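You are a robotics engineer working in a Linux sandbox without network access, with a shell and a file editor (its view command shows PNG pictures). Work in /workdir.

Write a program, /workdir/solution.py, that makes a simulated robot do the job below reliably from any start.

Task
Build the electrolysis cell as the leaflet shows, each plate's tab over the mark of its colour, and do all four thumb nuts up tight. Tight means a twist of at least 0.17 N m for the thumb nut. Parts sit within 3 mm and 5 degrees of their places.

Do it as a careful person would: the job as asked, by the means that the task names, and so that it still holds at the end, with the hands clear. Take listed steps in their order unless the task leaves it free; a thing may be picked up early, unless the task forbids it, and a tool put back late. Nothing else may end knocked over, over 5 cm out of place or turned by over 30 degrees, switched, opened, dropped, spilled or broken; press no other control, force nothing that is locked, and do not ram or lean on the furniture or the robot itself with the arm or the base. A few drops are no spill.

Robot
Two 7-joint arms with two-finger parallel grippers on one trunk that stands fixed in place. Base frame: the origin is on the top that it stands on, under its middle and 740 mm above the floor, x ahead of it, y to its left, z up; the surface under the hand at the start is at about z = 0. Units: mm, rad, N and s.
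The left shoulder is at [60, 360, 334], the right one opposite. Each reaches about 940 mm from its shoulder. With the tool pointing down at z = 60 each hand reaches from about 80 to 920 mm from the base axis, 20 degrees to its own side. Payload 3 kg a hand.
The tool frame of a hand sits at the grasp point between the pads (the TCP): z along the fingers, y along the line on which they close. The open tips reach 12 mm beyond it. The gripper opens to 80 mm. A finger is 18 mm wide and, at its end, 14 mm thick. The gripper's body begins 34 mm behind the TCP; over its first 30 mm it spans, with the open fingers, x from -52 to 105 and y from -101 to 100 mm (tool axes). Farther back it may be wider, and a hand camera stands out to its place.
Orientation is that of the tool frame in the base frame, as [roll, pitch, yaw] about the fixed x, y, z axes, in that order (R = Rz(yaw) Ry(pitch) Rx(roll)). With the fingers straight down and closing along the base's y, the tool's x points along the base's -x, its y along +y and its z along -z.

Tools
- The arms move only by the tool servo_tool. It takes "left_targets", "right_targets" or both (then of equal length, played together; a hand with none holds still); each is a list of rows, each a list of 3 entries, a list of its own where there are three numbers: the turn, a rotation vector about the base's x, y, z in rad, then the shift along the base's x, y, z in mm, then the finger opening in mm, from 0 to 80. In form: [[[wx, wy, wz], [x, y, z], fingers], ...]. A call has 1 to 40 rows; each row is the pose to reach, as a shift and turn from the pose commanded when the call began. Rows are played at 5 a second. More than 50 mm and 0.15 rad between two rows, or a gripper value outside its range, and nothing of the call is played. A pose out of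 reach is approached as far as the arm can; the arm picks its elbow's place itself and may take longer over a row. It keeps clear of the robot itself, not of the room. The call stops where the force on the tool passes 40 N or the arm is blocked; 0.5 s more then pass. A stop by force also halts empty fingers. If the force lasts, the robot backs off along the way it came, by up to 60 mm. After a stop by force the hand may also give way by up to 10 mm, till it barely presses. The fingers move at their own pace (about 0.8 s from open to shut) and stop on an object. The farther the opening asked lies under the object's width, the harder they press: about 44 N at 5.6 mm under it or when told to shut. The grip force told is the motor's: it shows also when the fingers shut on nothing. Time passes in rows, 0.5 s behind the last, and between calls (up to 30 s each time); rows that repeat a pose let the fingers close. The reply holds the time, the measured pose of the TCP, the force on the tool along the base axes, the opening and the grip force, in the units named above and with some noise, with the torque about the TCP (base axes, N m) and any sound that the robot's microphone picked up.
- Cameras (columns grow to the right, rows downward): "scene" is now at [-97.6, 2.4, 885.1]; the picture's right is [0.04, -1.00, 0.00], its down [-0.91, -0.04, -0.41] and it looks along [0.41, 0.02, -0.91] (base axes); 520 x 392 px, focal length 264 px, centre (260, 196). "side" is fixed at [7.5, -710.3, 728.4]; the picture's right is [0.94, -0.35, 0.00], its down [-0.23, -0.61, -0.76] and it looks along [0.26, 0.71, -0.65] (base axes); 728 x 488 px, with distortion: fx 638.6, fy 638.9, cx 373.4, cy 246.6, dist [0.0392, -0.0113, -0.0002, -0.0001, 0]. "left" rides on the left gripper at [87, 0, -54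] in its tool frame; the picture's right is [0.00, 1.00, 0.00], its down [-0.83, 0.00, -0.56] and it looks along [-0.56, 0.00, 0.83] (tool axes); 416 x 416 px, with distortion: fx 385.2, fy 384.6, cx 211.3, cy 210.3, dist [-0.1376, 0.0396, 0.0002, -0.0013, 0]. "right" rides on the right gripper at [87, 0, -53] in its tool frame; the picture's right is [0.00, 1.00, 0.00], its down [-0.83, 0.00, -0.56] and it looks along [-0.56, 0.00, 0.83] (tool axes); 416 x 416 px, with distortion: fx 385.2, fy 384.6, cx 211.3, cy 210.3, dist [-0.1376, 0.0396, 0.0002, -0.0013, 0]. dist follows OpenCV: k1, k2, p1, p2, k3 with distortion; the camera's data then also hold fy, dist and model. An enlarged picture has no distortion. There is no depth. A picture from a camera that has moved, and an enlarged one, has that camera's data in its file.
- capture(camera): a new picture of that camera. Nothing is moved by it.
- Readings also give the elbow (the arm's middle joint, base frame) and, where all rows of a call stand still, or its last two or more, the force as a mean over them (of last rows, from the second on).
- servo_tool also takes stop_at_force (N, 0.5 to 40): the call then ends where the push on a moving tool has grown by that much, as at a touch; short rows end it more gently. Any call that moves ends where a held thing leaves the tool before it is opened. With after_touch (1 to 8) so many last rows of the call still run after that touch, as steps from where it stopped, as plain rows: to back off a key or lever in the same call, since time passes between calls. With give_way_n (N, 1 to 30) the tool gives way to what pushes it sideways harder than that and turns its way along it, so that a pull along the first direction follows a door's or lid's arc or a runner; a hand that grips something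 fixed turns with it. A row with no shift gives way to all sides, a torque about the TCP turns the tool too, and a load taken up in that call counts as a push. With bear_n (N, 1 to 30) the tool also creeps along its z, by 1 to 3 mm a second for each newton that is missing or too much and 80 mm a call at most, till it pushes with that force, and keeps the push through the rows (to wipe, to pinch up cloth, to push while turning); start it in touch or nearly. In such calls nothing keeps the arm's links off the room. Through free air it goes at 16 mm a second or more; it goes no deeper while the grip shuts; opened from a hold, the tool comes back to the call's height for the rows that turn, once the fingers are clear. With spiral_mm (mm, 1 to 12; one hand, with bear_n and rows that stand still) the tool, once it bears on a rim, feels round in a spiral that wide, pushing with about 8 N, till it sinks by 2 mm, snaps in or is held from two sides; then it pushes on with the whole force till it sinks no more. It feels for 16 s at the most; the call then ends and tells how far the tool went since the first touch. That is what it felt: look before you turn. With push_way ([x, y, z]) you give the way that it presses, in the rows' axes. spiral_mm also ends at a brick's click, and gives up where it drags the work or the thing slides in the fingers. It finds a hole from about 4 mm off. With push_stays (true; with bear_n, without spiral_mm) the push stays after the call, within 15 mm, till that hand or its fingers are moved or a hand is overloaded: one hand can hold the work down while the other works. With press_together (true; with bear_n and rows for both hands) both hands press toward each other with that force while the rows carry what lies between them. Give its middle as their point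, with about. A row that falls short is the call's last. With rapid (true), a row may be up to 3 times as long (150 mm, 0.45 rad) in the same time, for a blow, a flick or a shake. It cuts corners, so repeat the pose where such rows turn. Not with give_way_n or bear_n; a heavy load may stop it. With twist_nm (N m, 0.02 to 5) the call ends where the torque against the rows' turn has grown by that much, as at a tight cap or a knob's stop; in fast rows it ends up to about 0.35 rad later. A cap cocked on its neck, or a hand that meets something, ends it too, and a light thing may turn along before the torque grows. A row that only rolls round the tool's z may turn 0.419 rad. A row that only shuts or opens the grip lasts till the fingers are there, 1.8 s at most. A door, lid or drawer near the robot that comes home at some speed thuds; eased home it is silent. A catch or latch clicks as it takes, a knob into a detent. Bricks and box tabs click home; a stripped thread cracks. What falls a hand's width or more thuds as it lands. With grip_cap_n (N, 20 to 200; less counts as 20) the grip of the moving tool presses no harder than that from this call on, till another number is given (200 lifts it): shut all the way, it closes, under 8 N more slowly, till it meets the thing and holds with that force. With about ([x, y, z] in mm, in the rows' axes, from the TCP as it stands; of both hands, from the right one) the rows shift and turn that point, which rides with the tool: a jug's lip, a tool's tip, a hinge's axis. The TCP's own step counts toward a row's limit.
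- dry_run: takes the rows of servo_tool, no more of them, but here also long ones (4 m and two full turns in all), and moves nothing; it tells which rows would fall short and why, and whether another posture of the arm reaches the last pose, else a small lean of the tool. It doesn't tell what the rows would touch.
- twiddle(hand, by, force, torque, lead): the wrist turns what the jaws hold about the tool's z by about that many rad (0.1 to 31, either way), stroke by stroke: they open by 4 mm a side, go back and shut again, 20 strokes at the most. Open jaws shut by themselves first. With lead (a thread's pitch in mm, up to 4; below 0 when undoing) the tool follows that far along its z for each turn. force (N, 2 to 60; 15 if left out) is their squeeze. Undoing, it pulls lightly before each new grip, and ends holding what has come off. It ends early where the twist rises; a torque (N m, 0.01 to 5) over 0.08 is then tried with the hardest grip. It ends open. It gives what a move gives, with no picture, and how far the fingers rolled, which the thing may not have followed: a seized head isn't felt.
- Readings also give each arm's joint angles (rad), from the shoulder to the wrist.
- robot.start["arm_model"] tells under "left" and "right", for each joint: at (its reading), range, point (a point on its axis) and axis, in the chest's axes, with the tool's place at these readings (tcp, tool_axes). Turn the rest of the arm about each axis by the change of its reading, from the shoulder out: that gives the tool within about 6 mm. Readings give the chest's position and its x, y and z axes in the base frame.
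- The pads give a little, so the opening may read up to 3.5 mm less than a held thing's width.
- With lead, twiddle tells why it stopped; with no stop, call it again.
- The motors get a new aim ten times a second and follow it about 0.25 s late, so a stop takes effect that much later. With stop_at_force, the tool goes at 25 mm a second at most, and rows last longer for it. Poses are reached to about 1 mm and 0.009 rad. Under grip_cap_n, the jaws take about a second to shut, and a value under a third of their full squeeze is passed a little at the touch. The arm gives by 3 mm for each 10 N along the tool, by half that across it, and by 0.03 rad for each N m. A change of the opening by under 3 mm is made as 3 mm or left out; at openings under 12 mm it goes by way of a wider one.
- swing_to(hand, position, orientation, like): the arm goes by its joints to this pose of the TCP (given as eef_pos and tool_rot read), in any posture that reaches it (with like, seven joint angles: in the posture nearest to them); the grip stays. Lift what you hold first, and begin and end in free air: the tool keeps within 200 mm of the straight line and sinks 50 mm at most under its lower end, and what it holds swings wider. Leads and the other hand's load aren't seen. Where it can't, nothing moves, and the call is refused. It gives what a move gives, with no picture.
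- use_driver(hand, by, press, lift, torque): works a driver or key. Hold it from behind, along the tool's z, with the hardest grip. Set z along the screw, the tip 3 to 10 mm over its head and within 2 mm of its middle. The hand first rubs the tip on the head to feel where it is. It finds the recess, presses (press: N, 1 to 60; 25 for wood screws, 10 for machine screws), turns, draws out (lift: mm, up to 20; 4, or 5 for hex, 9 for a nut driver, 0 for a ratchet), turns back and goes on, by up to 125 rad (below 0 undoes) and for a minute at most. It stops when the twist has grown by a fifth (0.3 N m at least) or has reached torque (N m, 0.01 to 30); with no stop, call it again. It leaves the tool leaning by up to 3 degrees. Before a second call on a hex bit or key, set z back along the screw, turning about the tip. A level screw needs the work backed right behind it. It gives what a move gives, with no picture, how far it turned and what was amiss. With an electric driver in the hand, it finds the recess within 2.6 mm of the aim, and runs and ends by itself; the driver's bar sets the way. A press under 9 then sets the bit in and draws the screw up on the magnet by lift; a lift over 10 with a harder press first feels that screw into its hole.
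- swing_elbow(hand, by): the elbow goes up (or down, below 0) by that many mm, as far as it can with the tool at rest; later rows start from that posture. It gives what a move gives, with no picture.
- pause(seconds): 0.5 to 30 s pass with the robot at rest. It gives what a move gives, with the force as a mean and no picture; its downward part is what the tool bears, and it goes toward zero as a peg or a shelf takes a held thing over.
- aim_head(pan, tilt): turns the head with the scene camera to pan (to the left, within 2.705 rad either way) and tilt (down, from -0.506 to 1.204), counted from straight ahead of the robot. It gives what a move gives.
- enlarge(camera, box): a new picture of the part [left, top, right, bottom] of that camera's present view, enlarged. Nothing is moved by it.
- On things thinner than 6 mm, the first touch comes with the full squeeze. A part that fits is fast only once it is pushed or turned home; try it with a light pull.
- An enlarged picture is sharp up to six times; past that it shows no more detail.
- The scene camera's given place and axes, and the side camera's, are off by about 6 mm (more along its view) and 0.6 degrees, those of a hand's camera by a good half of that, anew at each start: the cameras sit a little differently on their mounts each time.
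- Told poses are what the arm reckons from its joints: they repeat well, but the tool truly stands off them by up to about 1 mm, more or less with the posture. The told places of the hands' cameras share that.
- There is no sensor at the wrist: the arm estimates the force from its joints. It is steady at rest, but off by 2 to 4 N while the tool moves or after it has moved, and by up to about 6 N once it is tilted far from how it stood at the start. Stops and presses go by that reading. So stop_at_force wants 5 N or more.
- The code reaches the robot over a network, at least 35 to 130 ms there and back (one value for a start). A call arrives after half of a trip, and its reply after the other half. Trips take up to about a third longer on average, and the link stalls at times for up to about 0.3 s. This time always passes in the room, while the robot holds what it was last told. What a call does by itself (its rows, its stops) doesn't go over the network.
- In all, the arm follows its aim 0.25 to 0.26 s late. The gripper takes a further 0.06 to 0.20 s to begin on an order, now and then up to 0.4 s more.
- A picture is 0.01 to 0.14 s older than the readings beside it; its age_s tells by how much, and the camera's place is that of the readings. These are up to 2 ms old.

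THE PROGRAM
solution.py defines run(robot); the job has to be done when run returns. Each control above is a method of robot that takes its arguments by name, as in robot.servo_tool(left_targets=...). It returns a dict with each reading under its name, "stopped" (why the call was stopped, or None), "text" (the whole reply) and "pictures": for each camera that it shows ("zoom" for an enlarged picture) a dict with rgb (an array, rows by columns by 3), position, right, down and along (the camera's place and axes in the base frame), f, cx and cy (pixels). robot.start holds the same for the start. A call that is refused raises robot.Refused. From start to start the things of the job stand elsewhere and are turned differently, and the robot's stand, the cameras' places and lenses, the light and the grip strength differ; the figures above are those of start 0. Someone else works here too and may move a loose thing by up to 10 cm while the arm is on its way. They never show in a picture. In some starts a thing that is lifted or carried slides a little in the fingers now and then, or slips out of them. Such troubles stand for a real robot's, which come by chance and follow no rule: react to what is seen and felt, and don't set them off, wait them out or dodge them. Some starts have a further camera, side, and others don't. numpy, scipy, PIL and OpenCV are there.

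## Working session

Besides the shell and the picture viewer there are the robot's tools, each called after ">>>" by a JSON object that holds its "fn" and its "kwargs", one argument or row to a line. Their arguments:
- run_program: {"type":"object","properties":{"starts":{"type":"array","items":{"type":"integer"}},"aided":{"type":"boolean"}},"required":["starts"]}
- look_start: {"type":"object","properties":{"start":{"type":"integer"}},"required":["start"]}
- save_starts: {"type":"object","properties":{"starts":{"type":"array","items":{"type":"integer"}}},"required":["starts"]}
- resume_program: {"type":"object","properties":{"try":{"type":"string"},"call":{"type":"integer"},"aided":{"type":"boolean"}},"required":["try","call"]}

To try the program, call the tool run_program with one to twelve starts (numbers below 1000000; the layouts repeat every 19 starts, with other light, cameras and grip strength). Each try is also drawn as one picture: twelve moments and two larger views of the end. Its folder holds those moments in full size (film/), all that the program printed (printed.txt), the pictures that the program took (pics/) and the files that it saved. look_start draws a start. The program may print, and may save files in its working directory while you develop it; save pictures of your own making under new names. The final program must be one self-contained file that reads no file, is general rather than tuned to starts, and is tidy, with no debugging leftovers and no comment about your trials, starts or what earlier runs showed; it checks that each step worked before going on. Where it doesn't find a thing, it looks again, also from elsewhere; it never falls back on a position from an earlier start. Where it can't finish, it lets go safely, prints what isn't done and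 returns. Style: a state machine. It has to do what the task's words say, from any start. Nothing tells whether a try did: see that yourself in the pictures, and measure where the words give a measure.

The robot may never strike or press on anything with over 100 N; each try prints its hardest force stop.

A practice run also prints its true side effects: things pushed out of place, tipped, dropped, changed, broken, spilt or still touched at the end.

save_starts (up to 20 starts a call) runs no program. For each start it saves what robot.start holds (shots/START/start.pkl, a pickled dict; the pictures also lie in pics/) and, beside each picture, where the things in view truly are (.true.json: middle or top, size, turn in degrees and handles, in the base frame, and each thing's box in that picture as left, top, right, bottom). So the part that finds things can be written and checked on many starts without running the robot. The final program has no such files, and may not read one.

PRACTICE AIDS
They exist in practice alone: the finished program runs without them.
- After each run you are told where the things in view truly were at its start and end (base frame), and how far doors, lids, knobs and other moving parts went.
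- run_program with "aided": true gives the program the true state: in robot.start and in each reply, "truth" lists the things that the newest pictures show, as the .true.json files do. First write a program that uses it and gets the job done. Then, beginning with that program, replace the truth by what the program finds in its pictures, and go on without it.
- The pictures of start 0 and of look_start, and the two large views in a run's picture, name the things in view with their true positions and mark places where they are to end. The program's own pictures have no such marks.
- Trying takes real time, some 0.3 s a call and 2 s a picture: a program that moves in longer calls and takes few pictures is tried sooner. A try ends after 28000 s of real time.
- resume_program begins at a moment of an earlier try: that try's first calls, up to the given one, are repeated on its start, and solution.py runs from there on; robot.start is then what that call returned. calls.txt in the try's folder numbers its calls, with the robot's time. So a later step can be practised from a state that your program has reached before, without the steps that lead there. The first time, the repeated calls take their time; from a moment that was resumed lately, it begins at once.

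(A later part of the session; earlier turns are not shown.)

View /workdir/v/a.png

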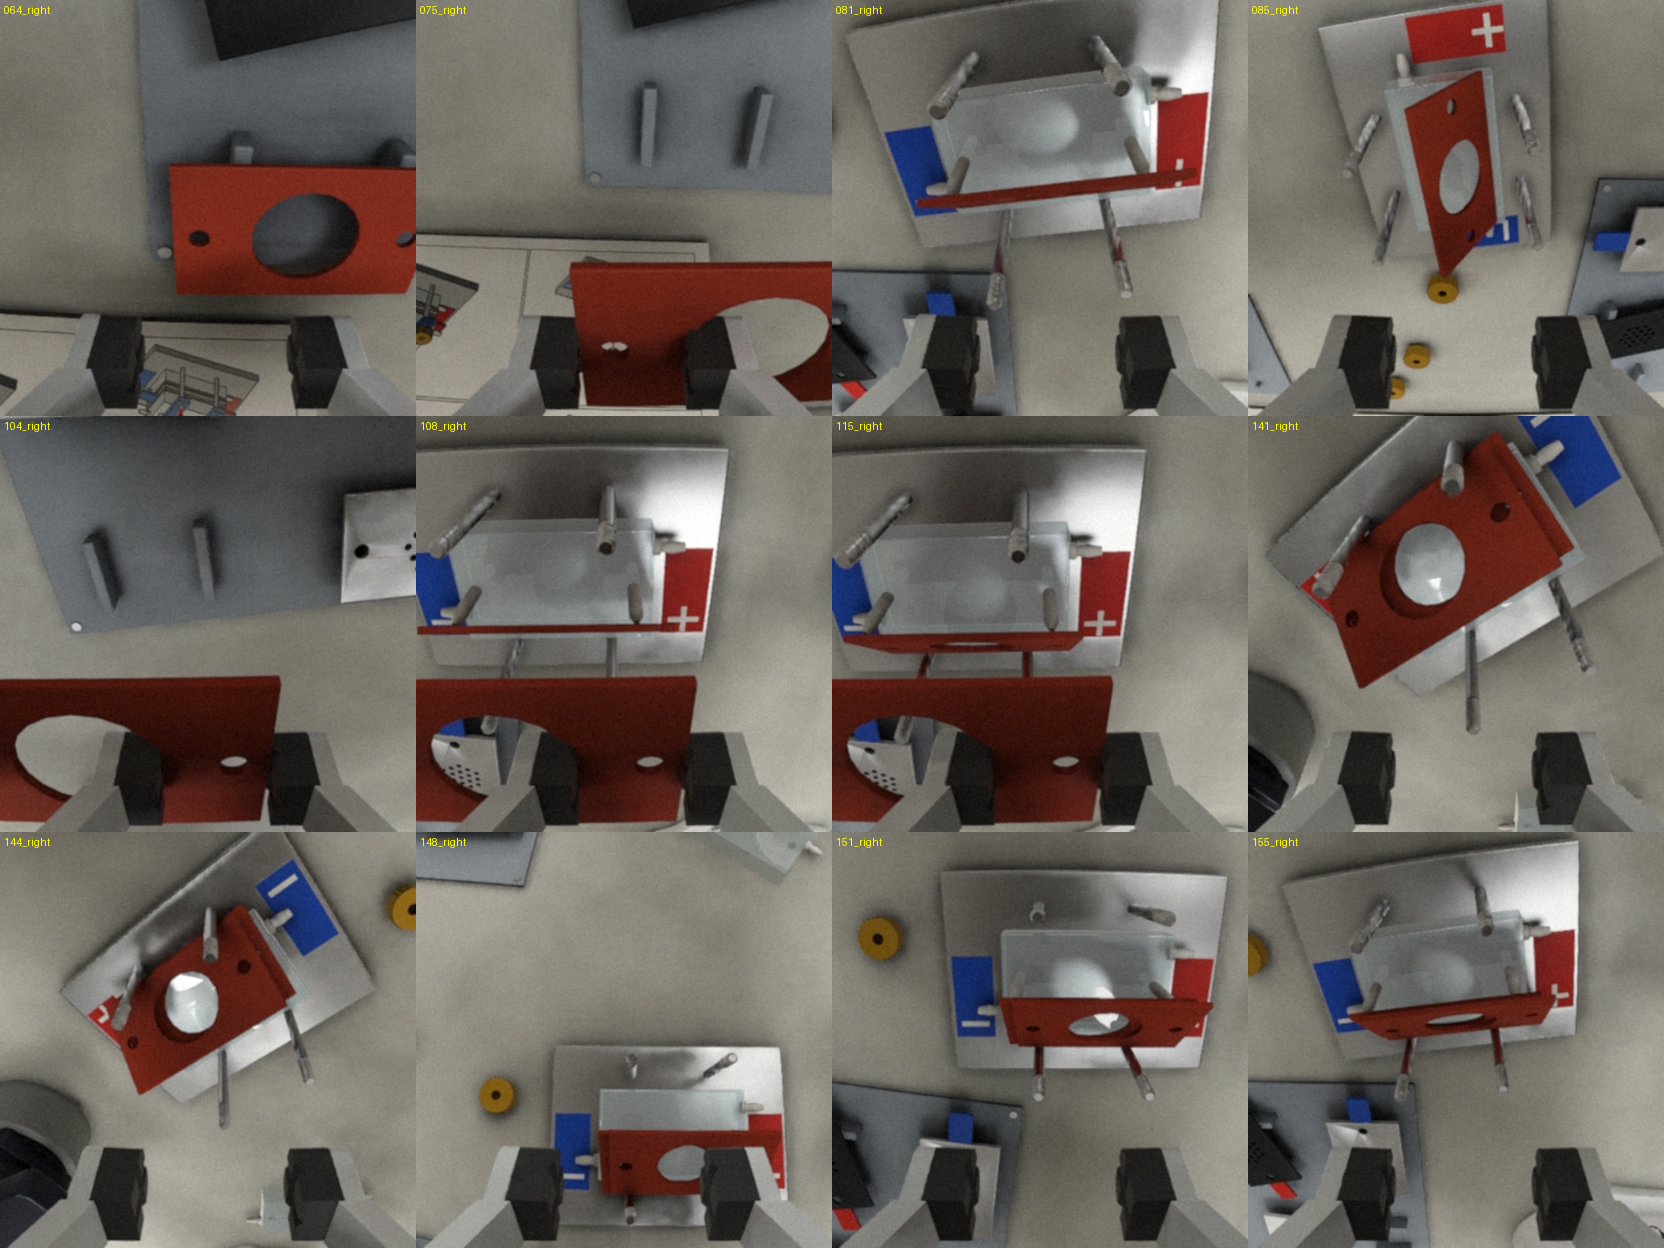

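```bash
cd /workdir; sed -n '1,70p' dev/m5_plan.py; sed -n '/def grips/,$p' dev/m5_plan.py; sed -n '/^class View/,/^def twist_between/p' dev/m4_sight.py | sed -n '1,45p'; sed -n '/^def twist_between/,/^def agreement/p' dev/m4_sight.py; grep -n "^PIN_X\|^ROD_X\|PIN_TOP =\|STACK_FOOT\b.*=\|^FREE\|^LEVEL\|^STANDING\|ALONG_THE_SIDES =" dev/m*.py
```

```text
# ---------------------------------------------------------------- planning grips

TIP = 12.0              # how far the fingertips reach beyond the TCP
TIP_GAP = 0.7           # what they keep free of a surface below them
LOW_LOOK, HOVER, HIGH_LOOK = 45.0, 25.0, 65.0
RELEASE = 8.0           # how far the fingers open to let a part go
DETOUR = 9.0            # the cost of setting a part down and taking it anew
DOWNWARD = np.array([0, 0, -1.0])
TABLE = box((-300, 1000), (-1000, 1000), (-50, 0))
PITCHES = (0, -0.2, 0.2, -0.35, 0.35, -0.47, 0.47, -0.6, 0.6)
PAD_HEIGHT = 19.0       # how far above the fingertips the pads still hold
DRAGS, NUDGES = (20.0, 30.0, 60.0, 110.0), (24.0, 16.0, 32.0, 40.0)
PRESS_LEANS = (0, -0.3, 0.5, 0.85)
STROKE = 3.6            # the turn of the wrist on a nut, where there is room for it
NUT_HELD = DOWN @ pose((0, 0, -7))
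NUT_UPRIGHT = -0.994    # a held nut's axis along the tool's z, at the least
CAMERA_PLACE, CAMERA_SIGHT = np.array([87, 0, -54]), np.array([-0.45, 0, 0.893])


def gripper(tool, closed, opened):
    """The room that the gripper takes, with a margin, while the fingers go between two openings."""
    boxes = [box((-27, 27), (-103, 103), (-100, -31.5)), box((-34, 34), (-103, 103), (-100, -55)),
             box((-54, 0), (-24, 24), (-100, -43)), box((0, 80), (-10, 10), (-100, -55)),
             Box(pose(CAMERA_PLACE, (0, -0.59, 0)), np.full(3, 16.0))]
    for side in (-1, 1):
        for x, thickness, z in ((10.5, 15, (-7, TIP + TIP_GAP)), (12, 22, (-20, -7)), (12, 29, (-32, -20))):
            boxes.append(box((-x, x), (side * (closed / 2 - 1), side * (opened / 2 + thickness)), z))
    return [solid.at(tool) for solid in boxes]


def corners_of(boxes):
    return np.concatenate([solid.corners() for solid in boxes])


def first_hit(points, way, boxes):
    """How far the points can go along the way before one of them enters a box."""
    nearest = math.inf
    for solid in boxes:
        enter, leave = crossings(points, way, solid)
        nearest = enter[enter < leave].min(initial=nearest)
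    return nearest


class Clutter:
    """The things around a place."""

    def __init__(self, boxes, place, radius=170.0):
        self.boxes = [TABLE] + [b for b in boxes if off_slab(np.asarray(place), b.pose, b.half) < radius]
        points = np.concatenate([np.zeros((0, 3))] + [b.wires() for b in self.boxes[1:]])
        self.points = points[np.linalg.norm((points - place)[:, :2], axis=1) < radius]

    def leeway(self, boxes, way=DOWNWARD):
        """How far the boxes can go along the way; below 0 they have gone too far already."""
        return min(first_hit(corners_of(boxes), way, self.boxes), first_hit(self.points, -way, boxes))

    def resting(self, shape, T):
        """The level pose in which the shape comes to rest at T's place, or None if it would tip there."""
        level = flat(*T[:3, 3], yaw_of(T))
        level = moved(level, self.leeway(shape.bulk(level)) * DOWNWARD)
        x, y, z = shape.half
        quarters = [box((a * x / 4, a * x), (b * y / 4, b * y), (-z, z)).at(level) for a in (-1, 1) for b in (-1, 1)]
        return level if all(self.leeway([quarter]) < 4.5 for quarter in quarters) else None


@dataclass
class Step:
    """A part of the cell and its seats in the cell's frame, which differ only by the part's symmetry."""
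    shape: Shape
    def grips(self, shape, T, clutter):
        """The grips with which the fingers can close on the part at T."""
        for hold in shape.holds:
            solid = hold.solid.at(T)
            along, closing = solid.pose[:3, :2].T
            if abs(closing[2]) > (0.25 if shape is NUT else 0.75):
                continue
            lines = [closing]
            if abs(closing[2]) > 0.03 and shape is not NUT:
                lines.append(closing * (1, 1, 0) / math.hypot(*closing[:2]))
            wires = solid.wires()
            for line, sign in itertools.product(lines, (1, -1)):
                side = np.cross(sign * line, DOWNWARD) / math.hypot(*line[:2])
                plumb = np.c_[side, sign * line, np.cross(side, sign * line)]
                up = T[:3, 2] @ plumb
                square = np.clip(math.atan2(-up[0], -up[2]), -0.8, 0.8)
                pitches = [pitch for pitch in PITCHES if abs(pitch - square) > 0.05] + [square]
                for pitch, offset in itertools.product(pitches, hold.offsets):
                    tool = pose(solid.pose[:3, 3] + offset * along)
                    tool[:3, :3] = plumb @ pose(turn=(0, pitch, 0))[:3, :3]
                    askew = math.acos(np.clip(-tool[:3, 2] @ T[:3, 2], -1, 1)) + math.acos(min(1, line @ closing))
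                    cost = hold.cost + 0.04 * abs(offset) + tilt_of(tool) + 3 * askew
                    yield from self.closing_on(wires, hold.bite, Reach("", tool, cost, way=plumb[:, 2]), clutter)

    @staticmethod
    def closing_on(wires, bite, grip, clutter):
        """Centres the tool on a hold and lowers it as far as is good or the clutter lets it."""
        points = carry(inverse(grip.tool), wires)
        points = points[abs(points[:, 0]) < 8]
        low, high = points[:, 1].min(), points[:, 1].max()
        tops = [points[abs(points[:, 1] - y) < 0.9, 2].min() for y in (low, high)]
        bite = min(bite, max(4, bite - abs(tops[0] - tops[1]) / 2))
        tool = grip.tool @ pose((0, (low + high) / 2, max(tops) + bite - TIP))
        for play in (5, 2.5):
            opening = high - low + 2 * play
            short = max(0, -clutter.leeway(gripper(tool, high - low, opening), grip.way))
            if 1.5 < bite - short < PAD_HEIGHT - abs(tops[0] - tops[1]) and opening < 79:
                cost = grip.cost + 0.15 * min(short, 8) + 1.5 / (bite - short) + 0.3 * (5 - play)
                yield replace(grip, tool=moved(tool, -short * grip.way), cost=cost, width=high - low,
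                              opening=opening, on_floor=bite - short < 4)
            if not short:
                break

    def picking(self, step, T, boxes, cell_clutter, like=None):
        """The best grip on the part at T, with an eye to putting it on the cell; None if there is none."""
        onward = {}

        def placing_cost(option, q):
            held = inverse(option.tool) @ T
            if step.shape is NUT and held[2, 2] < NUT_UPRIGHT:
                held = NUT_HELD
            key = (option.hand, *np.round(held[:3, 3] / 4), *np.round(held[:3, :3].ravel() * 12))
            if key not in onward:
                placing = self.placing(step, option.hand, held, option.width, cell_clutter)
                onward[key] = min(placing.cost, DETOUR - 1) if placing else DETOUR
            return onward[key]

        grips = self.grips(step.shape, T, Clutter(boxes, T[:3, 3]))
        options = [replace(grip, hand=hand) for grip in grips for hand in HANDS]
        return self.cheapest(options, LOW_LOOK, placing_cost, like)

    def presses(self, shape, T, points, clutter):
        """The ways in which shut fingers can come down on the part at T, at these shares of its half sizes."""
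        top, level, options = Clutter(shape.bulk(T), T[:3, 3]), flat(*T[:3, 3], yaw_of(T)), []
        spots = carry(level, shape.half * np.c_[points, np.ones(len(points))])
        for lean in PRESS_LEANS:
            on_tip = DOWN @ pose(turn=(0, lean, 0)) @ pose((9 * np.sign(lean), 0, -TIP))
            for spot, n in itertools.product(spots, range(12)):
                tool = flat(*spot, n * math.tau / 12) @ on_tip
                tool = moved(tool, (top.leeway(gripper(tool, 2, 2)) + TIP_GAP) * DOWNWARD)
                height = tool[2, 3] - T[2, 3] - TIP
                cost = DETOUR + 0.03 * math.dist(spot[:2], T[:2, 3]) + 0.1 * height + 5 * abs(lean)
                if clutter.leeway(gripper(tool, 2, 2), tool[:3, 2]) > -2:
                    options += [Reach(hand, tool, cost, way=tool[:3, 2]) for hand in HANDS
                                if self.room.posture(hand, tool)[0] is not None]
            if len(options) > 30:
                break
        return options

    def tried(self, shift):
        """How many drags in about this direction have failed."""
        return sum(other.shift is not None and shift @ other.shift > 0.8 * math.hypot(*shift) * math.hypot(*other.shift)
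                   for other in self.failed)

    def drags(self, shape, T, clutter, overlap):
        """The shifts by which the part at T can be dragged, each with the pose it comes to and the presses for it.

        On its way it may overlap other things by that much more than it seems to do where it lies.
        A sheet that leans steeply is pressed on its high side, which tips it level on what it leans on.
        """
        if shape.half[1] > 20 and abs(T[2, 1]) > 0.2:
            uphill = np.sign(T[2, 1])
            for length in NUDGES:
                shift = flat(0, 0, 0, yaw_of(T))[:3, 1] * uphill * length
                lying = clutter.resting(shape, moved(T, shift))
                if lying is not None and lying[2, 3] < T[2, 3] + 8 and self.tried(shift) < 2:
                    points = [(x, 0.8 * uphill) for x in (0, -0.3, 0.3)]
                    yield shift, lying, self.presses(shape, moved(lying, -shift), points, clutter), True
        presses = self.presses(shape, T, list(itertools.product((0, -0.7, 0.7), (0, -0.6, 0.6))), clutter)
        now, ways = min(-2, clutter.leeway(shape.bulk(T))), []
        for length, n in itertools.product(DRAGS, range(12)):
            shift = flat(0, 0, 0, n * math.tau / 12)[:3, 0] * length
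            depth = max(0, now - min(clutter.leeway(shape.bulk(moved(T, k / 5 * shift))) for k in range(1, 6)))
            cost = 2 * length + math.dist(T[:3, 3] + shift, TABLE_MIDDLE) + 20 * depth + 100 * self.tried(shift)
            ways += [(cost, shift)] if depth < overlap else []
        for _, shift in sorted(ways, key=lambda way: way[0]):
            yield shift, clutter.resting(shape, moved(T, shift)), presses, False

    def dragging(self, step, T, boxes, cell_clutter, like=None, anywhere=False):
        """How to press on a part with shut fingers and drag it to where it can be gripped, or anywhere; or None."""
        clutter = Clutter(boxes, T[:3, 3], 260)

        def blocked(option, q):
            end = moved(option.tool, option.shift)
            free = clutter.leeway(gripper(end, 2, 2)) > -2 and self.room.glide(option.hand, q, end) is not None
            return 0 if free else math.inf

        plans = []
        for shift, lying, presses, levels in self.drags(step.shape, T, clutter, 12 if anywhere else 0.5):
            grip = self.picking(step, lying, boxes, cell_clutter) if presses and lying is not None else None
            option = (grip or anywhere) and self.cheapest([replace(press, shift=shift) for press in presses],
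                                                          LOW_LOOK, blocked, like)
            if option and levels:
                return option
            plans += [((grip.cost if grip else 2 * DETOUR) + 3 * self.tried(shift), option)] if option else []
            if len(plans) > 4:
                break
        return min(plans, key=lambda plan: plan[0])[1] if plans else None

    @staticmethod
    def release_pose(shape, held, width):
        """The tool's pose over a flat top at the origin that lets the part go as level and low as can be."""
        up = (DOWN @ held)[:3, 2]
        lean, axis = math.acos(np.clip(up[2], -1, 1)), np.array([up[1], -up[0], 0]) / (math.hypot(*up[:2]) + 1e-9)
        choices = []
        for angle in np.minimum(lean, np.arange(7) * 0.15):
            tool = pose(turn=angle * axis) @ DOWN
            tool = moved(tool, -(tool @ held)[:3, 3])
            part, fingers = (corners_of(boxes)[:, 2].min()
                             for boxes in (shape.bulk(tool @ held), gripper(tool, width, width + RELEASE)))
            fall = max(0, part - fingers)
            choices.append((0.1 * fall + (fall / 14) ** 4 - 3 * angle, moved(tool, (0, 0, fall - part))))
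        return min(choices, key=lambda choice: choice[0])[1]

    def setting_down(self, step, hand, held, width, boxes, cell_clutter):
        """How to lay the held part on a free spot where it is easy to take, and how it will lie there."""
        shape = step.shape
        release = self.release_pose(shape, held, width)
        half = abs(corners_of(shape.boxes)).max(0)
        level = flat(0, 0, half[2], yaw_of(release @ held))
        footprint = box((-half[0] - 12, half[0] + 12), (-half[1] - 24, half[1] + 24), (-half[2], half[2]))
        spots = grid((400, 0, 0), (210, 560), 35)
        here = tool_poses(hand, self.joints(hand))[0, :3, 3]
        costs = 6 * np.maximum(0, 100 - self.room.off_leaflet(spots))
        for place, near in [(self.room.cell, 180)] + [(failed.tool, 70) for failed in self.failed]:
            costs += 6 * np.maximum(0, near - np.linalg.norm((spots - place[:3, 3])[:, :2], axis=1))
        costs += np.linalg.norm(spots - here, axis=1) + np.linalg.norm(spots - TABLE_MIDDLE, axis=1)
        for spot in spots[np.argsort(costs)]:
            clutter, options = Clutter(boxes, spot), []
            for yaw in np.arange(8) * math.tau / 8:
                place = flat(*spot, yaw)
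                room_taken = footprint.at(place @ level)
                floor = -clutter.leeway([room_taken])
                even = all(first_hit(corner[None], DOWNWARD, clutter.boxes) + floor < 0.5
                           for corner in room_taken.corners()[::2]) and floor < 6
                tool = moved(place @ release, (0, 0, floor))
                if even and clutter.leeway(gripper(tool, width, width + RELEASE)) > -0.5:
                    options.append(Reach(hand, tool, 0.0, width=width))
            option = self.cheapest(options, LOW_LOOK)
            if option:
                lying = option.tool @ inverse(release) @ level
                again = self.picking(step, lying, boxes, cell_clutter)
                if again and again.cost < DETOUR:
                    return option, lying
        raise Trouble(f"there is no free spot to set the {shape.name} down")
class View:
    """Pictures from one place, joined into one without distortion or colour cast."""

    def __init__(self, camera, pictures, blocks=(), focal=None, told=None):
        first = pictures[0]
        self.camera, self.blocks, self.focal = camera, list(blocks), focal or first["f"]
        self.told = told_pose(first) if told is None else told
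        spans = [(np.array([(0, 0), p["rgb"].shape[1::-1]]) - (p["cx"], p["cy"])) * self.focal / p["f"]
                 for p in pictures]
        margin = 10 if "dist" in first else 0
        self.centre = margin - np.min(spans, (0, 1)) - 0.5
        size = tuple(int(n) for n in np.max(spans, (0, 1)) + self.centre + margin + 1)
        wanted = np.array([[self.focal, 0, self.centre[0]], [0, self.focal, self.centre[1]], [0, 0, 1]])
        total, weights = 0, 0
        for p in pictures:
            lens = np.array([[p["f"], 0, p["cx"] - 0.5], [0, p.get("fy", p["f"]), p["cy"] - 0.5], [0, 0, 1]])
            u, v = cv2.initUndistortRectifyMap(lens, np.array(p.get("dist", np.zeros(5)), float), None, wanted,
                                               size, cv2.CV_32FC1)
            rows, columns = p["rgb"].shape[:2]
            weight = np.clip(np.minimum.reduce([u, v, columns - 1 - u, rows - 1 - v]), 0, 40)[..., None]
            total += weight * cv2.remap(p["rgb"].astype(np.float32), u, v, cv2.INTER_CUBIC, None, cv2.BORDER_REPLICATE)
            weights += weight
        self.known = np.pad(weights[1:-1, 1:-1, 0] > 1.5, 1)
        rgb = cv2.GaussianBlur(total / np.maximum(weights, 1e-3), (0, 0), 0.6)
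        if camera.grey is None:
            pixels = rgb[::3, ::3][self.known[::3, ::3]]
            camera.grey = np.median(pixels[pixels.sum(1) > np.percentile(pixels.sum(1), 40)], 0)
        self.rgb = rgb * np.float32(160 / camera.grey)
        self.grain = 0.8 + float(np.median(np.linalg.norm(self.rgb[2::3, ::3] - self.rgb[:-2:3, ::3], axis=2)))
        self.layers = {}

    @property
    def pose(self):
        return self.told @ self.camera.mount

    @property
    def eye(self):
        return self.pose[:3, 3]

    def without(self, blocks):
        """The same view, blind where these boxes are."""
        view = copy.copy(self)
        view.blocks, view.layers = self.blocks + list(blocks), {}
        return view

def twist_between(A, B):
    step = inverse(A) @ B
    return np.r_[step[:3, 3], turn_of(step)]


def fit(shape, start, views, slack=FREE, reach=6.0, blocks=(), calibrate=False):
    """The pose near start that lays the shape's edges on those in the views, and how well it does.

    slack: how far it may stray from start, along and about its own axes. With calibrate, the
    camera's place on its mount is fitted too.
    """
    T, camera = start.copy(), views[0].camera
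    stiffness = 1 / np.r_[slack, (4, 4, 4, 0.015, 0.015, 0.015)] ** 2
    count = 12 if calibrate else 6
    for share in (1, 0.8, 0.55, 0.35, 0.2, 0.1, 0, 0):
        rows, misses, trusts, spreads = [], [], [], []
        for view in views:
            pixels = max(1.5, share * reach * view.focal / np.linalg.norm(view.eye - T[:3, 3]))
            points, normal, offset, weights, quality = match(shape, T, view, pixels, blocks)
            relative = inverse(view.pose) @ T
            seen = carry(relative, points)
            pull = np.c_[normal, -(normal * seen[:, :2]).sum(1) / seen[:, 2]] * view.focal / seen[:, 2:]
            own = pull @ relative[:3, :3]
            rows.append(np.c_[own, np.cross(points, own), -pull, -np.cross(seen, pull)][:, :count])
            misses.append(offset)
            trusts.append(weights * quality)
            spreads.append(np.full(len(offset), 0.35 * pixels))
        rows, misses, trusts, spreads = (np.concatenate(a) for a in (rows, misses, trusts, spreads))
        strayed = np.r_[twist_between(start, T), twist_between(np.eye(4), camera.mount)]
        change = np.zeros(count)
        for _ in range(4):
            weighted = rows.T * trusts / (spreads ** 2 + (misses - rows @ change) ** 2) / 3
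            change = np.linalg.solve(weighted @ rows + np.diag(stiffness[:count]),
                                     weighted @ misses - (stiffness * strayed)[:count])
        T = T @ pose(change[:3], change[3:6])
        if calibrate:
            camera.mount = camera.mount @ pose(change[6:9], change[9:])
    return T, agreement(shape, T, views, blocks)


def agreement(shape, T, views, blocks=()):
dev/m3_shapes.py:63:ALONG_THE_SIDES = (0, -8, 8, -17, 17, -27, 27)
dev/m3_shapes.py:161:PIN_X, ROD_X, ROD_Y = 37.0, 26.0, 40.0
dev/m3_shapes.py:162:PLATE_TOP, STACK_FOOT, PIN_TOP, ROD_TOP, NUT_SEAT = 12.0, 30.0, 60.0, 80.0, 79.5
dev/m4_sight.py:7:FREE = (50, 50, 20, 0.6, 0.6, 0.6)
dev/m4_sight.py:8:STANDING = (50, 50, 4, 0.004, 0.004, 0.6)
dev/m4_sight.py:9:LEVEL = (50, 50, 0.1, 0.001, 0.001, 0.6)
```

```bash
cd /workdir; sed -n '/^def grid/,/^def twist_between/p;/^def agreement/,/^class NutCloseUp/p;/^def part_in_fingers/,/^def nut_in_fingers/p' dev/m4_sight.py; sed -n '/^class Hold/,/^def gasket_shape/p' dev/m3_shapes.py; sed -n '/^def yaw_of/,/^def apart/p' dev/m0_head.py; cat dev/load.py dev/mont.py
```

```text
def grid(centre, reach, step):
    """Points on a level grid around the centre."""
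    reach = np.broadcast_to(reach, 2)
    x, y = np.meshgrid(*(np.arange(-(r // step), r // step + 1) * step for r in reach))
    return np.c_[x.ravel(), y.ravel(), np.zeros(x.size)] + centre


def scan(shape, view, turned, places, cell=2.5):
    """How well the shape, turned like this, fits the view at each of the places."""
    middle = places.mean(0)
    shrink = max(1, round(cell * view.focal / np.linalg.norm(middle - view.eye)))
    layers = view.maps(shrink)
    R, camera = turned[:3, :3], view.pose
    points, tangents, _, _, weights = shape.edges((view.eye - middle) @ R)
    picked = np.flatnonzero(weights == 1)
    picked = picked[::max(1, len(picked) // 40)]
    points, tangents = points[picked] @ R.T, tangents[picked] @ R.T
    along = view.project(middle + points + tangents) - view.project(middle + points)
    layer = np.round(np.arctan2(along[:, 0], -along[:, 1]) * WAYS / math.pi).astype(int) % WAYS
    colour = shape.spots[:, 3].astype(int)
    layer = np.r_[layer, WAYS + np.where(colour > 0, colour, TINT + 1 - colour)]
    shares = np.r_[np.full(len(points), 1 / len(points)), np.full(len(colour), 1 / max(1, len(colour)))]
    offsets = np.float32(np.r_[points, shape.spots[:, :3] @ R.T] @ camera[:3, :3])
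    origins = np.float32((places - camera[:3, 3]) @ camera[:3, :3])
    scale = np.float32(view.focal / shrink) / np.maximum(origins[:, None, 2] + offsets[:, 2], 1)
    column, row = (np.clip((origins[:, None, k] + offsets[:, k]) * scale + float(view.centre[k] + 0.5) / shrink,
                           0, layers.shape[2 - k] - 1).astype(np.int32) for k in (0, 1))
    return layers[layer, row, column] @ np.float32(shares / shares.sum())


def match(shape, T, view, reach, blocks=()):
    """Finds the shape's edges within reach pixels: points, their normals, offsets, weights, qualities."""
    points, tangents, outward, colour, weights = shape.edges(carry(inverse(T), view.eye))
    shown = view.shows(carry(T, points), blocks)
    if not shown.any():
        return np.zeros((0, 3)), np.zeros((0, 2)), np.zeros(0), np.zeros(0), np.zeros(0)
    points, tangents, outward, colour, weights = (a[shown] for a in (points, tangents, outward, colour, weights))
    at = view.project(carry(T, points))
    along = view.project(carry(T, points + tangents)) - at
    length = np.linalg.norm(along, axis=1, keepdims=True) + 1e-9
    normal = along[:, ::-1] * (1, -1) / length
    normal *= np.where(((view.project(carry(T, points + outward)) - at) * normal).sum(1) < 0, -1, 1)[:, None]
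    steps = np.arange(-2 * math.ceil(reach) - 5, 2 * math.ceil(reach) + 6) / 2
    profile = 0
    for k in (-1, -0.5, 0, 0.5, 1):
        line = at + k * along * np.clip(1.0, 1.2 / length, 3 / length)
        samples = np.float32(line[:, None] + steps[:, None] * normal[:, None])
        profile += cv2.remap(view.rgb, samples[..., 0], samples[..., 1], cv2.INTER_LINEAR) / 5
    step = np.linalg.norm(profile[:, 2:] - profile[:, :-2], axis=2)
    before, here, after = step[:, 3:-5], step[:, 4:-4], step[:, 5:-3]
    tint = np.take_along_axis(colours(profile), colour.astype(int)[:, None, None], 2)[..., 0]
    gate = np.where(colour[:, None] == PLAIN, 1, 0.3 + 0.7 * ramp(tint[:, :-10] - tint[:, 10:], 0, 0.5))
    quality = ((here >= before) & (here > after)) * gate * here ** 2 / (here ** 2 + view.grain ** 2)
    steps = steps[5:-5]
    best = (quality * here ** 0.3 * np.exp(-0.7 * (steps / reach) ** 2)).argmax(1)
    before, here, after, quality = (a[np.arange(len(best)), best] for a in (before, here, after, quality))
    offset = steps[best] + np.clip(0.25 * (before - after) / np.minimum(before - 2 * here + after, -1e-6), -0.5, 0.5)
    return points, normal, offset, weights, quality


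def twist_between(A, B):
def agreement(shape, T, views, blocks=()):
    """From 0 to 1: how well the views bear out the shape's edges and colours at this pose."""
    edges, spots = np.array([0.0, 12.0]), np.array([1.0, 3.0])
    for view in views:
        _, _, offset, weights, quality = match(shape, T, view, 2.0, blocks)
        edges += (weights * quality / (1 + offset ** 4)).sum(), weights.sum()
        points = carry(T, shape.spots[:, :3])
        shown = view.shows(points, blocks)
        column, row = np.round(view.project(points[shown])).astype(int).T
        colour = shape.spots[shown, 3].astype(int)
        tint = colours(view.rgb[row, column])[np.arange(len(colour)), abs(colour)]
        spots += np.where(colour > 0, tint, 1 - tint).sum(), len(colour)
    return edges[0] / edges[1] * (ramp(spots[0] / spots[1], 0.2, 0.8) if len(shape.spots) else 1)


class NutCloseUp:
def part_in_fingers(shape, view, tool, held):
    """The pose and score of a part that was at held in the tool's frame, and may have slid or swung since."""
    closing = abs(held[1, :3])
    looks = [shape] + [shape.squashed(SQUASH * closing[:2] ** 2)] * (shape is GASKET)
    slack = (*(3 - 2 * closing), *(0.04 + 0.06 * closing))
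    starts = [tool @ pose((x, 0, z)) @ held for x in (-6, -3, 0, 3, 6) for z in (-3, 0, 3)]
    found = max((best_fit(look, starts, [view], slack, 2.5) for look in looks),
                key=lambda entry: entry[1] - 0.05 * min(4, apart(entry[0], tool @ held)[0]))
    if found[1] < 0.42:
        starts = [tool @ pose((0, 0, 4), (0, n / 10, 0)) @ pose((0, 0, -4)) @ held for n in range(-9, 10)]
        swung = best_fit(shape, starts, [view], slack, 2.5)
        found = swung if swung[1] > found[1] + 0.12 else found
    if found[1] < 0.3:
        found = max(found, locate(shape, [view], tool @ held, 24, 0.2), key=lambda entry: entry[1])
    return found


def nut_in_fingers(view, tool, held):
class Hold:
    """A portion of a part that the fingers can close on along its y."""
    solid: Box
    bite: float                 # how far the fingertips reach past its top
    offsets: tuple = (0,)       # the places along its x
    cost: float = 0.0


ALONG_THE_SIDES = (0, -8, 8, -17, 17, -27, 27)


class Shape:
    """A thing's edges, colours, bulk and holds in its own frame."""

    def __init__(self, name, turns=2, squeeze=30, fixture=False):
        self.name, self.turns, self.squeeze, self.fixture = name, turns, squeeze, fixture
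        self.holds = []
        self.boxes, self.covers = [], []    # its bulk, and what of it hides its own edges
        self.rims = np.zeros((0, 7))    # x, y, lowest z, highest z, outward x, outward y, colour
        self.posts = np.zeros((0, 8))   # a point on a cylinder's axis, the axis, radius, colour
        self.spots = np.zeros((0, 4))   # a point and its colour; a negative one is absent there

    def rim(self, xy, outward, z, colour):
        count = len(xy)
        rows = np.c_[xy, np.tile(z, (count, 1)), np.broadcast_to(outward, (count, 2)), np.full(count, colour)]
        self.rims = np.r_[self.rims, rows]

    def spot(self, xs, ys, z, colour):
        self.spots = np.r_[self.spots, [(x, y, z, colour) for x in xs for y in ys]]

    def slab(self, x, y, z, colour=PLAIN, spacing=4.5, solid=True):
        corners = np.array([(x[0], y[0]), (x[1], y[0]), (x[1], y[1]), (x[0], y[1])], float)
        for a, b in zip(corners, np.roll(corners, -1, 0)):
            length = np.linalg.norm(b - a)
            along = (b - a) / length
            steps = np.linspace(2, length - 2, max(1, round(length / spacing)))
            self.rim(a + steps[:, None] * along, (along[1], -along[0]), z, colour)
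        if solid:
            self.boxes.append(box(x, y, z))

    def circle(self, x, y, radius, z, colour=PLAIN, count=12, hole=True):
        angles = np.arange(count) * math.tau / count
        ring = np.c_[np.cos(angles), np.sin(angles)]
        self.rim((x, y) + radius * ring, -ring if hole else ring, z, colour)

    def ring_of_spots(self, radius, z, colour, count=8):
        for angle in np.arange(count) * math.tau / count:
            self.spot([radius * math.cos(angle)], [radius * math.sin(angle)], z, colour)

    def post(self, a, b, radius, count, colour=PLAIN):
        axis = np.subtract(b, a) / math.dist(a, b)
        self.posts = np.r_[self.posts, [(*p, *axis, radius, colour) for p in np.linspace(a, b, count)]]

    def with_parts(self, things, outlined):
        """This shape with things that lie level on it; only those of the outlined shapes add their edges."""
        whole = copy.deepcopy(self)
        for part, seat in ((thing.shape, thing.pose) for thing in things):
            whole.covers += [solid.grown(-0.5) for solid in part.bulk(seat)]
            if part in outlined:
                R, shift, rims, posts = seat[:3, :3], seat[:3, 3], part.rims, part.posts
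                whole.rims = np.r_[whole.rims, np.c_[rims[:, :2] @ R[:2, :2].T + shift[:2], rims[:, 2:4] + shift[2],
                                                     rims[:, 4:6] @ R[:2, :2].T, rims[:, 6]]]
                whole.posts = np.r_[whole.posts, np.c_[carry(seat, posts[:, :3]), posts[:, 3:6] @ R.T, posts[:, 6:]]]
        return whole

    def without_colours(self):
        plain = copy.copy(self)
        plain.spots = np.zeros((0, 4))
        return plain

    def squashed(self, shares):
        """This shape as it looks when it is shorter by these shares along its x and y."""
        small = copy.deepcopy(self)
        for points in (small.rims, small.spots):
            points[:, :2] *= 1 - shares
        return small

    @property
    def half(self):
        """The half sizes of its main body."""
        return abs(self.boxes[0].corners()).max(0)

    def bulk(self, T):
        return [solid.at(T) for solid in self.boxes]

    def edges(self, eye):
        """The edges that show from the eye: points, tangents, outward ways, colours and weights."""
        rims, posts = self.rims, self.posts
        near, far = (rims[:, 3], rims[:, 2]) if eye[2] > 0 else (rims[:, 2], rims[:, 3])
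        sight = eye - np.c_[rims[:, :2], near]
        facing = (sight[:, :2] * rims[:, 4:6]).sum(1)
        crease = facing * abs(near - far) > 0.007 * (sight ** 2).sum(1)
        outward = np.c_[rims[:, 4:6], 0 * near]
        tangent = np.cross((0, 0, 1), outward)
        side = np.cross(posts[:, 3:6], eye - posts[:, :3])
        side /= np.linalg.norm(side, axis=1, keepdims=True)
        groups = [(np.c_[rims[:, :2], np.where(facing > 0, far, near)], tangent, outward, rims[:, 6], 1 + 0 * near),
                  (np.c_[rims[:, :2], near][crease], tangent[crease], outward[crease],
                   np.full(crease.sum(), PLAIN), np.full(crease.sum(), 0.4))]
        groups += [(posts[:, :3] + s * posts[:, 6:7] * side, posts[:, 3:6], s * side, posts[:, 7], np.ones(len(posts)))
                   for s in (-1, 1)]
        columns = [np.concatenate(column) for column in zip(*groups)]
        shown = ~hidden(eye, columns[0], self.covers)
        return [column[shown] for column in columns]


PIN_X, ROD_X, ROD_Y = 37.0, 26.0, 40.0
PLATE_TOP, STACK_FOOT, PIN_TOP, ROD_TOP, NUT_SEAT = 12.0, 30.0, 60.0, 80.0, 79.5
RODS = [(ROD_X, ROD_Y), (-ROD_X, -ROD_Y), (ROD_X, -ROD_Y), (-ROD_X, ROD_Y)]
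SLOTS = [(-95, -65), (0, -75), (95, -75), (-95, 75), (0, 75)]


def sheet_shape(name, thickness, colour=PLAIN, tab=None):
    shape, z = Shape(name, 1 if tab else 2, squeeze=20), (-thickness / 2, thickness / 2)
    shape.slab((-46, 46), (-28, 28), z, colour)
    shape.holds.append(Hold(shape.boxes[0], 10, ALONG_THE_SIDES))
    for x in (-PIN_X, PIN_X):
        shape.circle(x, 0, 3.6, (z[1], z[1]), count=8)
    if colour != PLAIN:
        shape.spot((-40, -27, 27, 40), (-22, -10, 10, 22), z[1], colour)
        shape.spot((-13, 0, 13), (-23.5, 23.5), z[1], colour)
    if tab:
        shape.slab((46, 70), (-8, 8), z, tab, spacing=3)
        shape.spot((50, 54, 58, 62, 66), (-4, 0, 4), z[1], tab)
        shape.spot((38, 50, 58, 66, 77), (-15, 15), z[1], -tab)
        shape.spot((-20, 0, 20, 40, 77), (0,), z[1], -tab)
        shape.ring_of_spots(12, z[1], -YELLOW)
    return shape


def gasket_shape():
def yaw_of(T):
    return math.atan2(T[1, 0], T[0, 0])


def tilt_of(T):
    return math.acos(min(1.0, abs(T[2, 2])))


def apart(A, B):
import pickle,glob,numpy as np
def data(s):
    return pickle.load(open(glob.glob(f'/workdir/runs/01[56]_start{s}/data.pkl')[0],'rb'))
import sys,cv2,numpy as np
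def mont(ims,cols,w,out,labels=None):
    T=[]
    for i,im in enumerate(ims):
        im=cv2.resize(im,(w,int(round(im.shape[0]*w/im.shape[1]))),interpolation=cv2.INTER_AREA if w<im.shape[1] else cv2.INTER_CUBIC)
        if labels: cv2.putText(im,str(labels[i]),(4,16),0,0.5,(0,0,0),3);cv2.putText(im,str(labels[i]),(4,16),0,0.5,(0,255,255),1)
        T.append(im)
    h=max(t.shape[0] for t in T)
    T=[np.pad(t,((0,h-t.shape[0]),(0,0),(0,0))) for t in T]
    while len(T)%cols: T.append(T[0]*0)
    cv2.imwrite(out,np.vstack([np.hstack(T[i:i+cols]) for i in range(0,len(T),cols)]))
if __name__=='__main__':
    f=sys.argv[4:]
    mont([cv2.imread(x) for x in f],int(sys.argv[2]),int(sys.argv[3]),'/workdir/v/'+sys.argv[1]+'.png',[x.split('/')[-1][:-4] for x in f])
```

```bash
cd /workdir; md5sum solution.py final_candidate_1.py; wc -l dev/m*.py solution.py; cat dev/build.sh; ls runs | tail -20; for f in m0_head m1_body m2_arms m3_shapes m4_sight m5_plan m6_world m7_job; do diff -q dev/$f.py dev_bak9/$f.py; done
```

```text
01bda3df2376de5a0a416d2676b4ac1f  solution.py
01bda3df2376de5a0a416d2676b4ac1f  final_candidate_1.py
    90 dev/m0_head.py
   284 dev/m1_body.py
   163 dev/m2_arms.py
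   309 dev/m3_shapes.py
   383 dev/m4_sight.py
   374 dev/m5_plan.py
   274 dev/m6_world.py
   613 dev/m7_job.py
    41 dev/measure.py
    14 dev/measure_resume.py
    27 dev/mk_nuts.py
    35 dev/mkres.py
    14 dev/mont.py
  2469 solution.py
  5090 total
#!/bin/bash
cd /workdir/dev; cat m0_head.py m1_body.py m2_arms.py m3_shapes.py m4_sight.py m5_plan.py m6_world.py m7_job.py "$@" > ../solution.py; python3 -m pyflakes ../solution.py 2>/dev/null; python3 -m py_compile ../solution.py && wc -l ../solution.py
049_start211
050_start200
051_start200
052_start200
053_start200
054_start200
055_start200
056_start200
057_start21
057_start39
057_start43
057_start57
057_start58
057_start66
057_start72
057_start75
057_start82
057_start86
057_start91
057_start94
Files dev/m2_arms.py and dev_bak9/m2_arms.py differ
Files dev/m7_job.py and dev_bak9/m7_job.py differ
```

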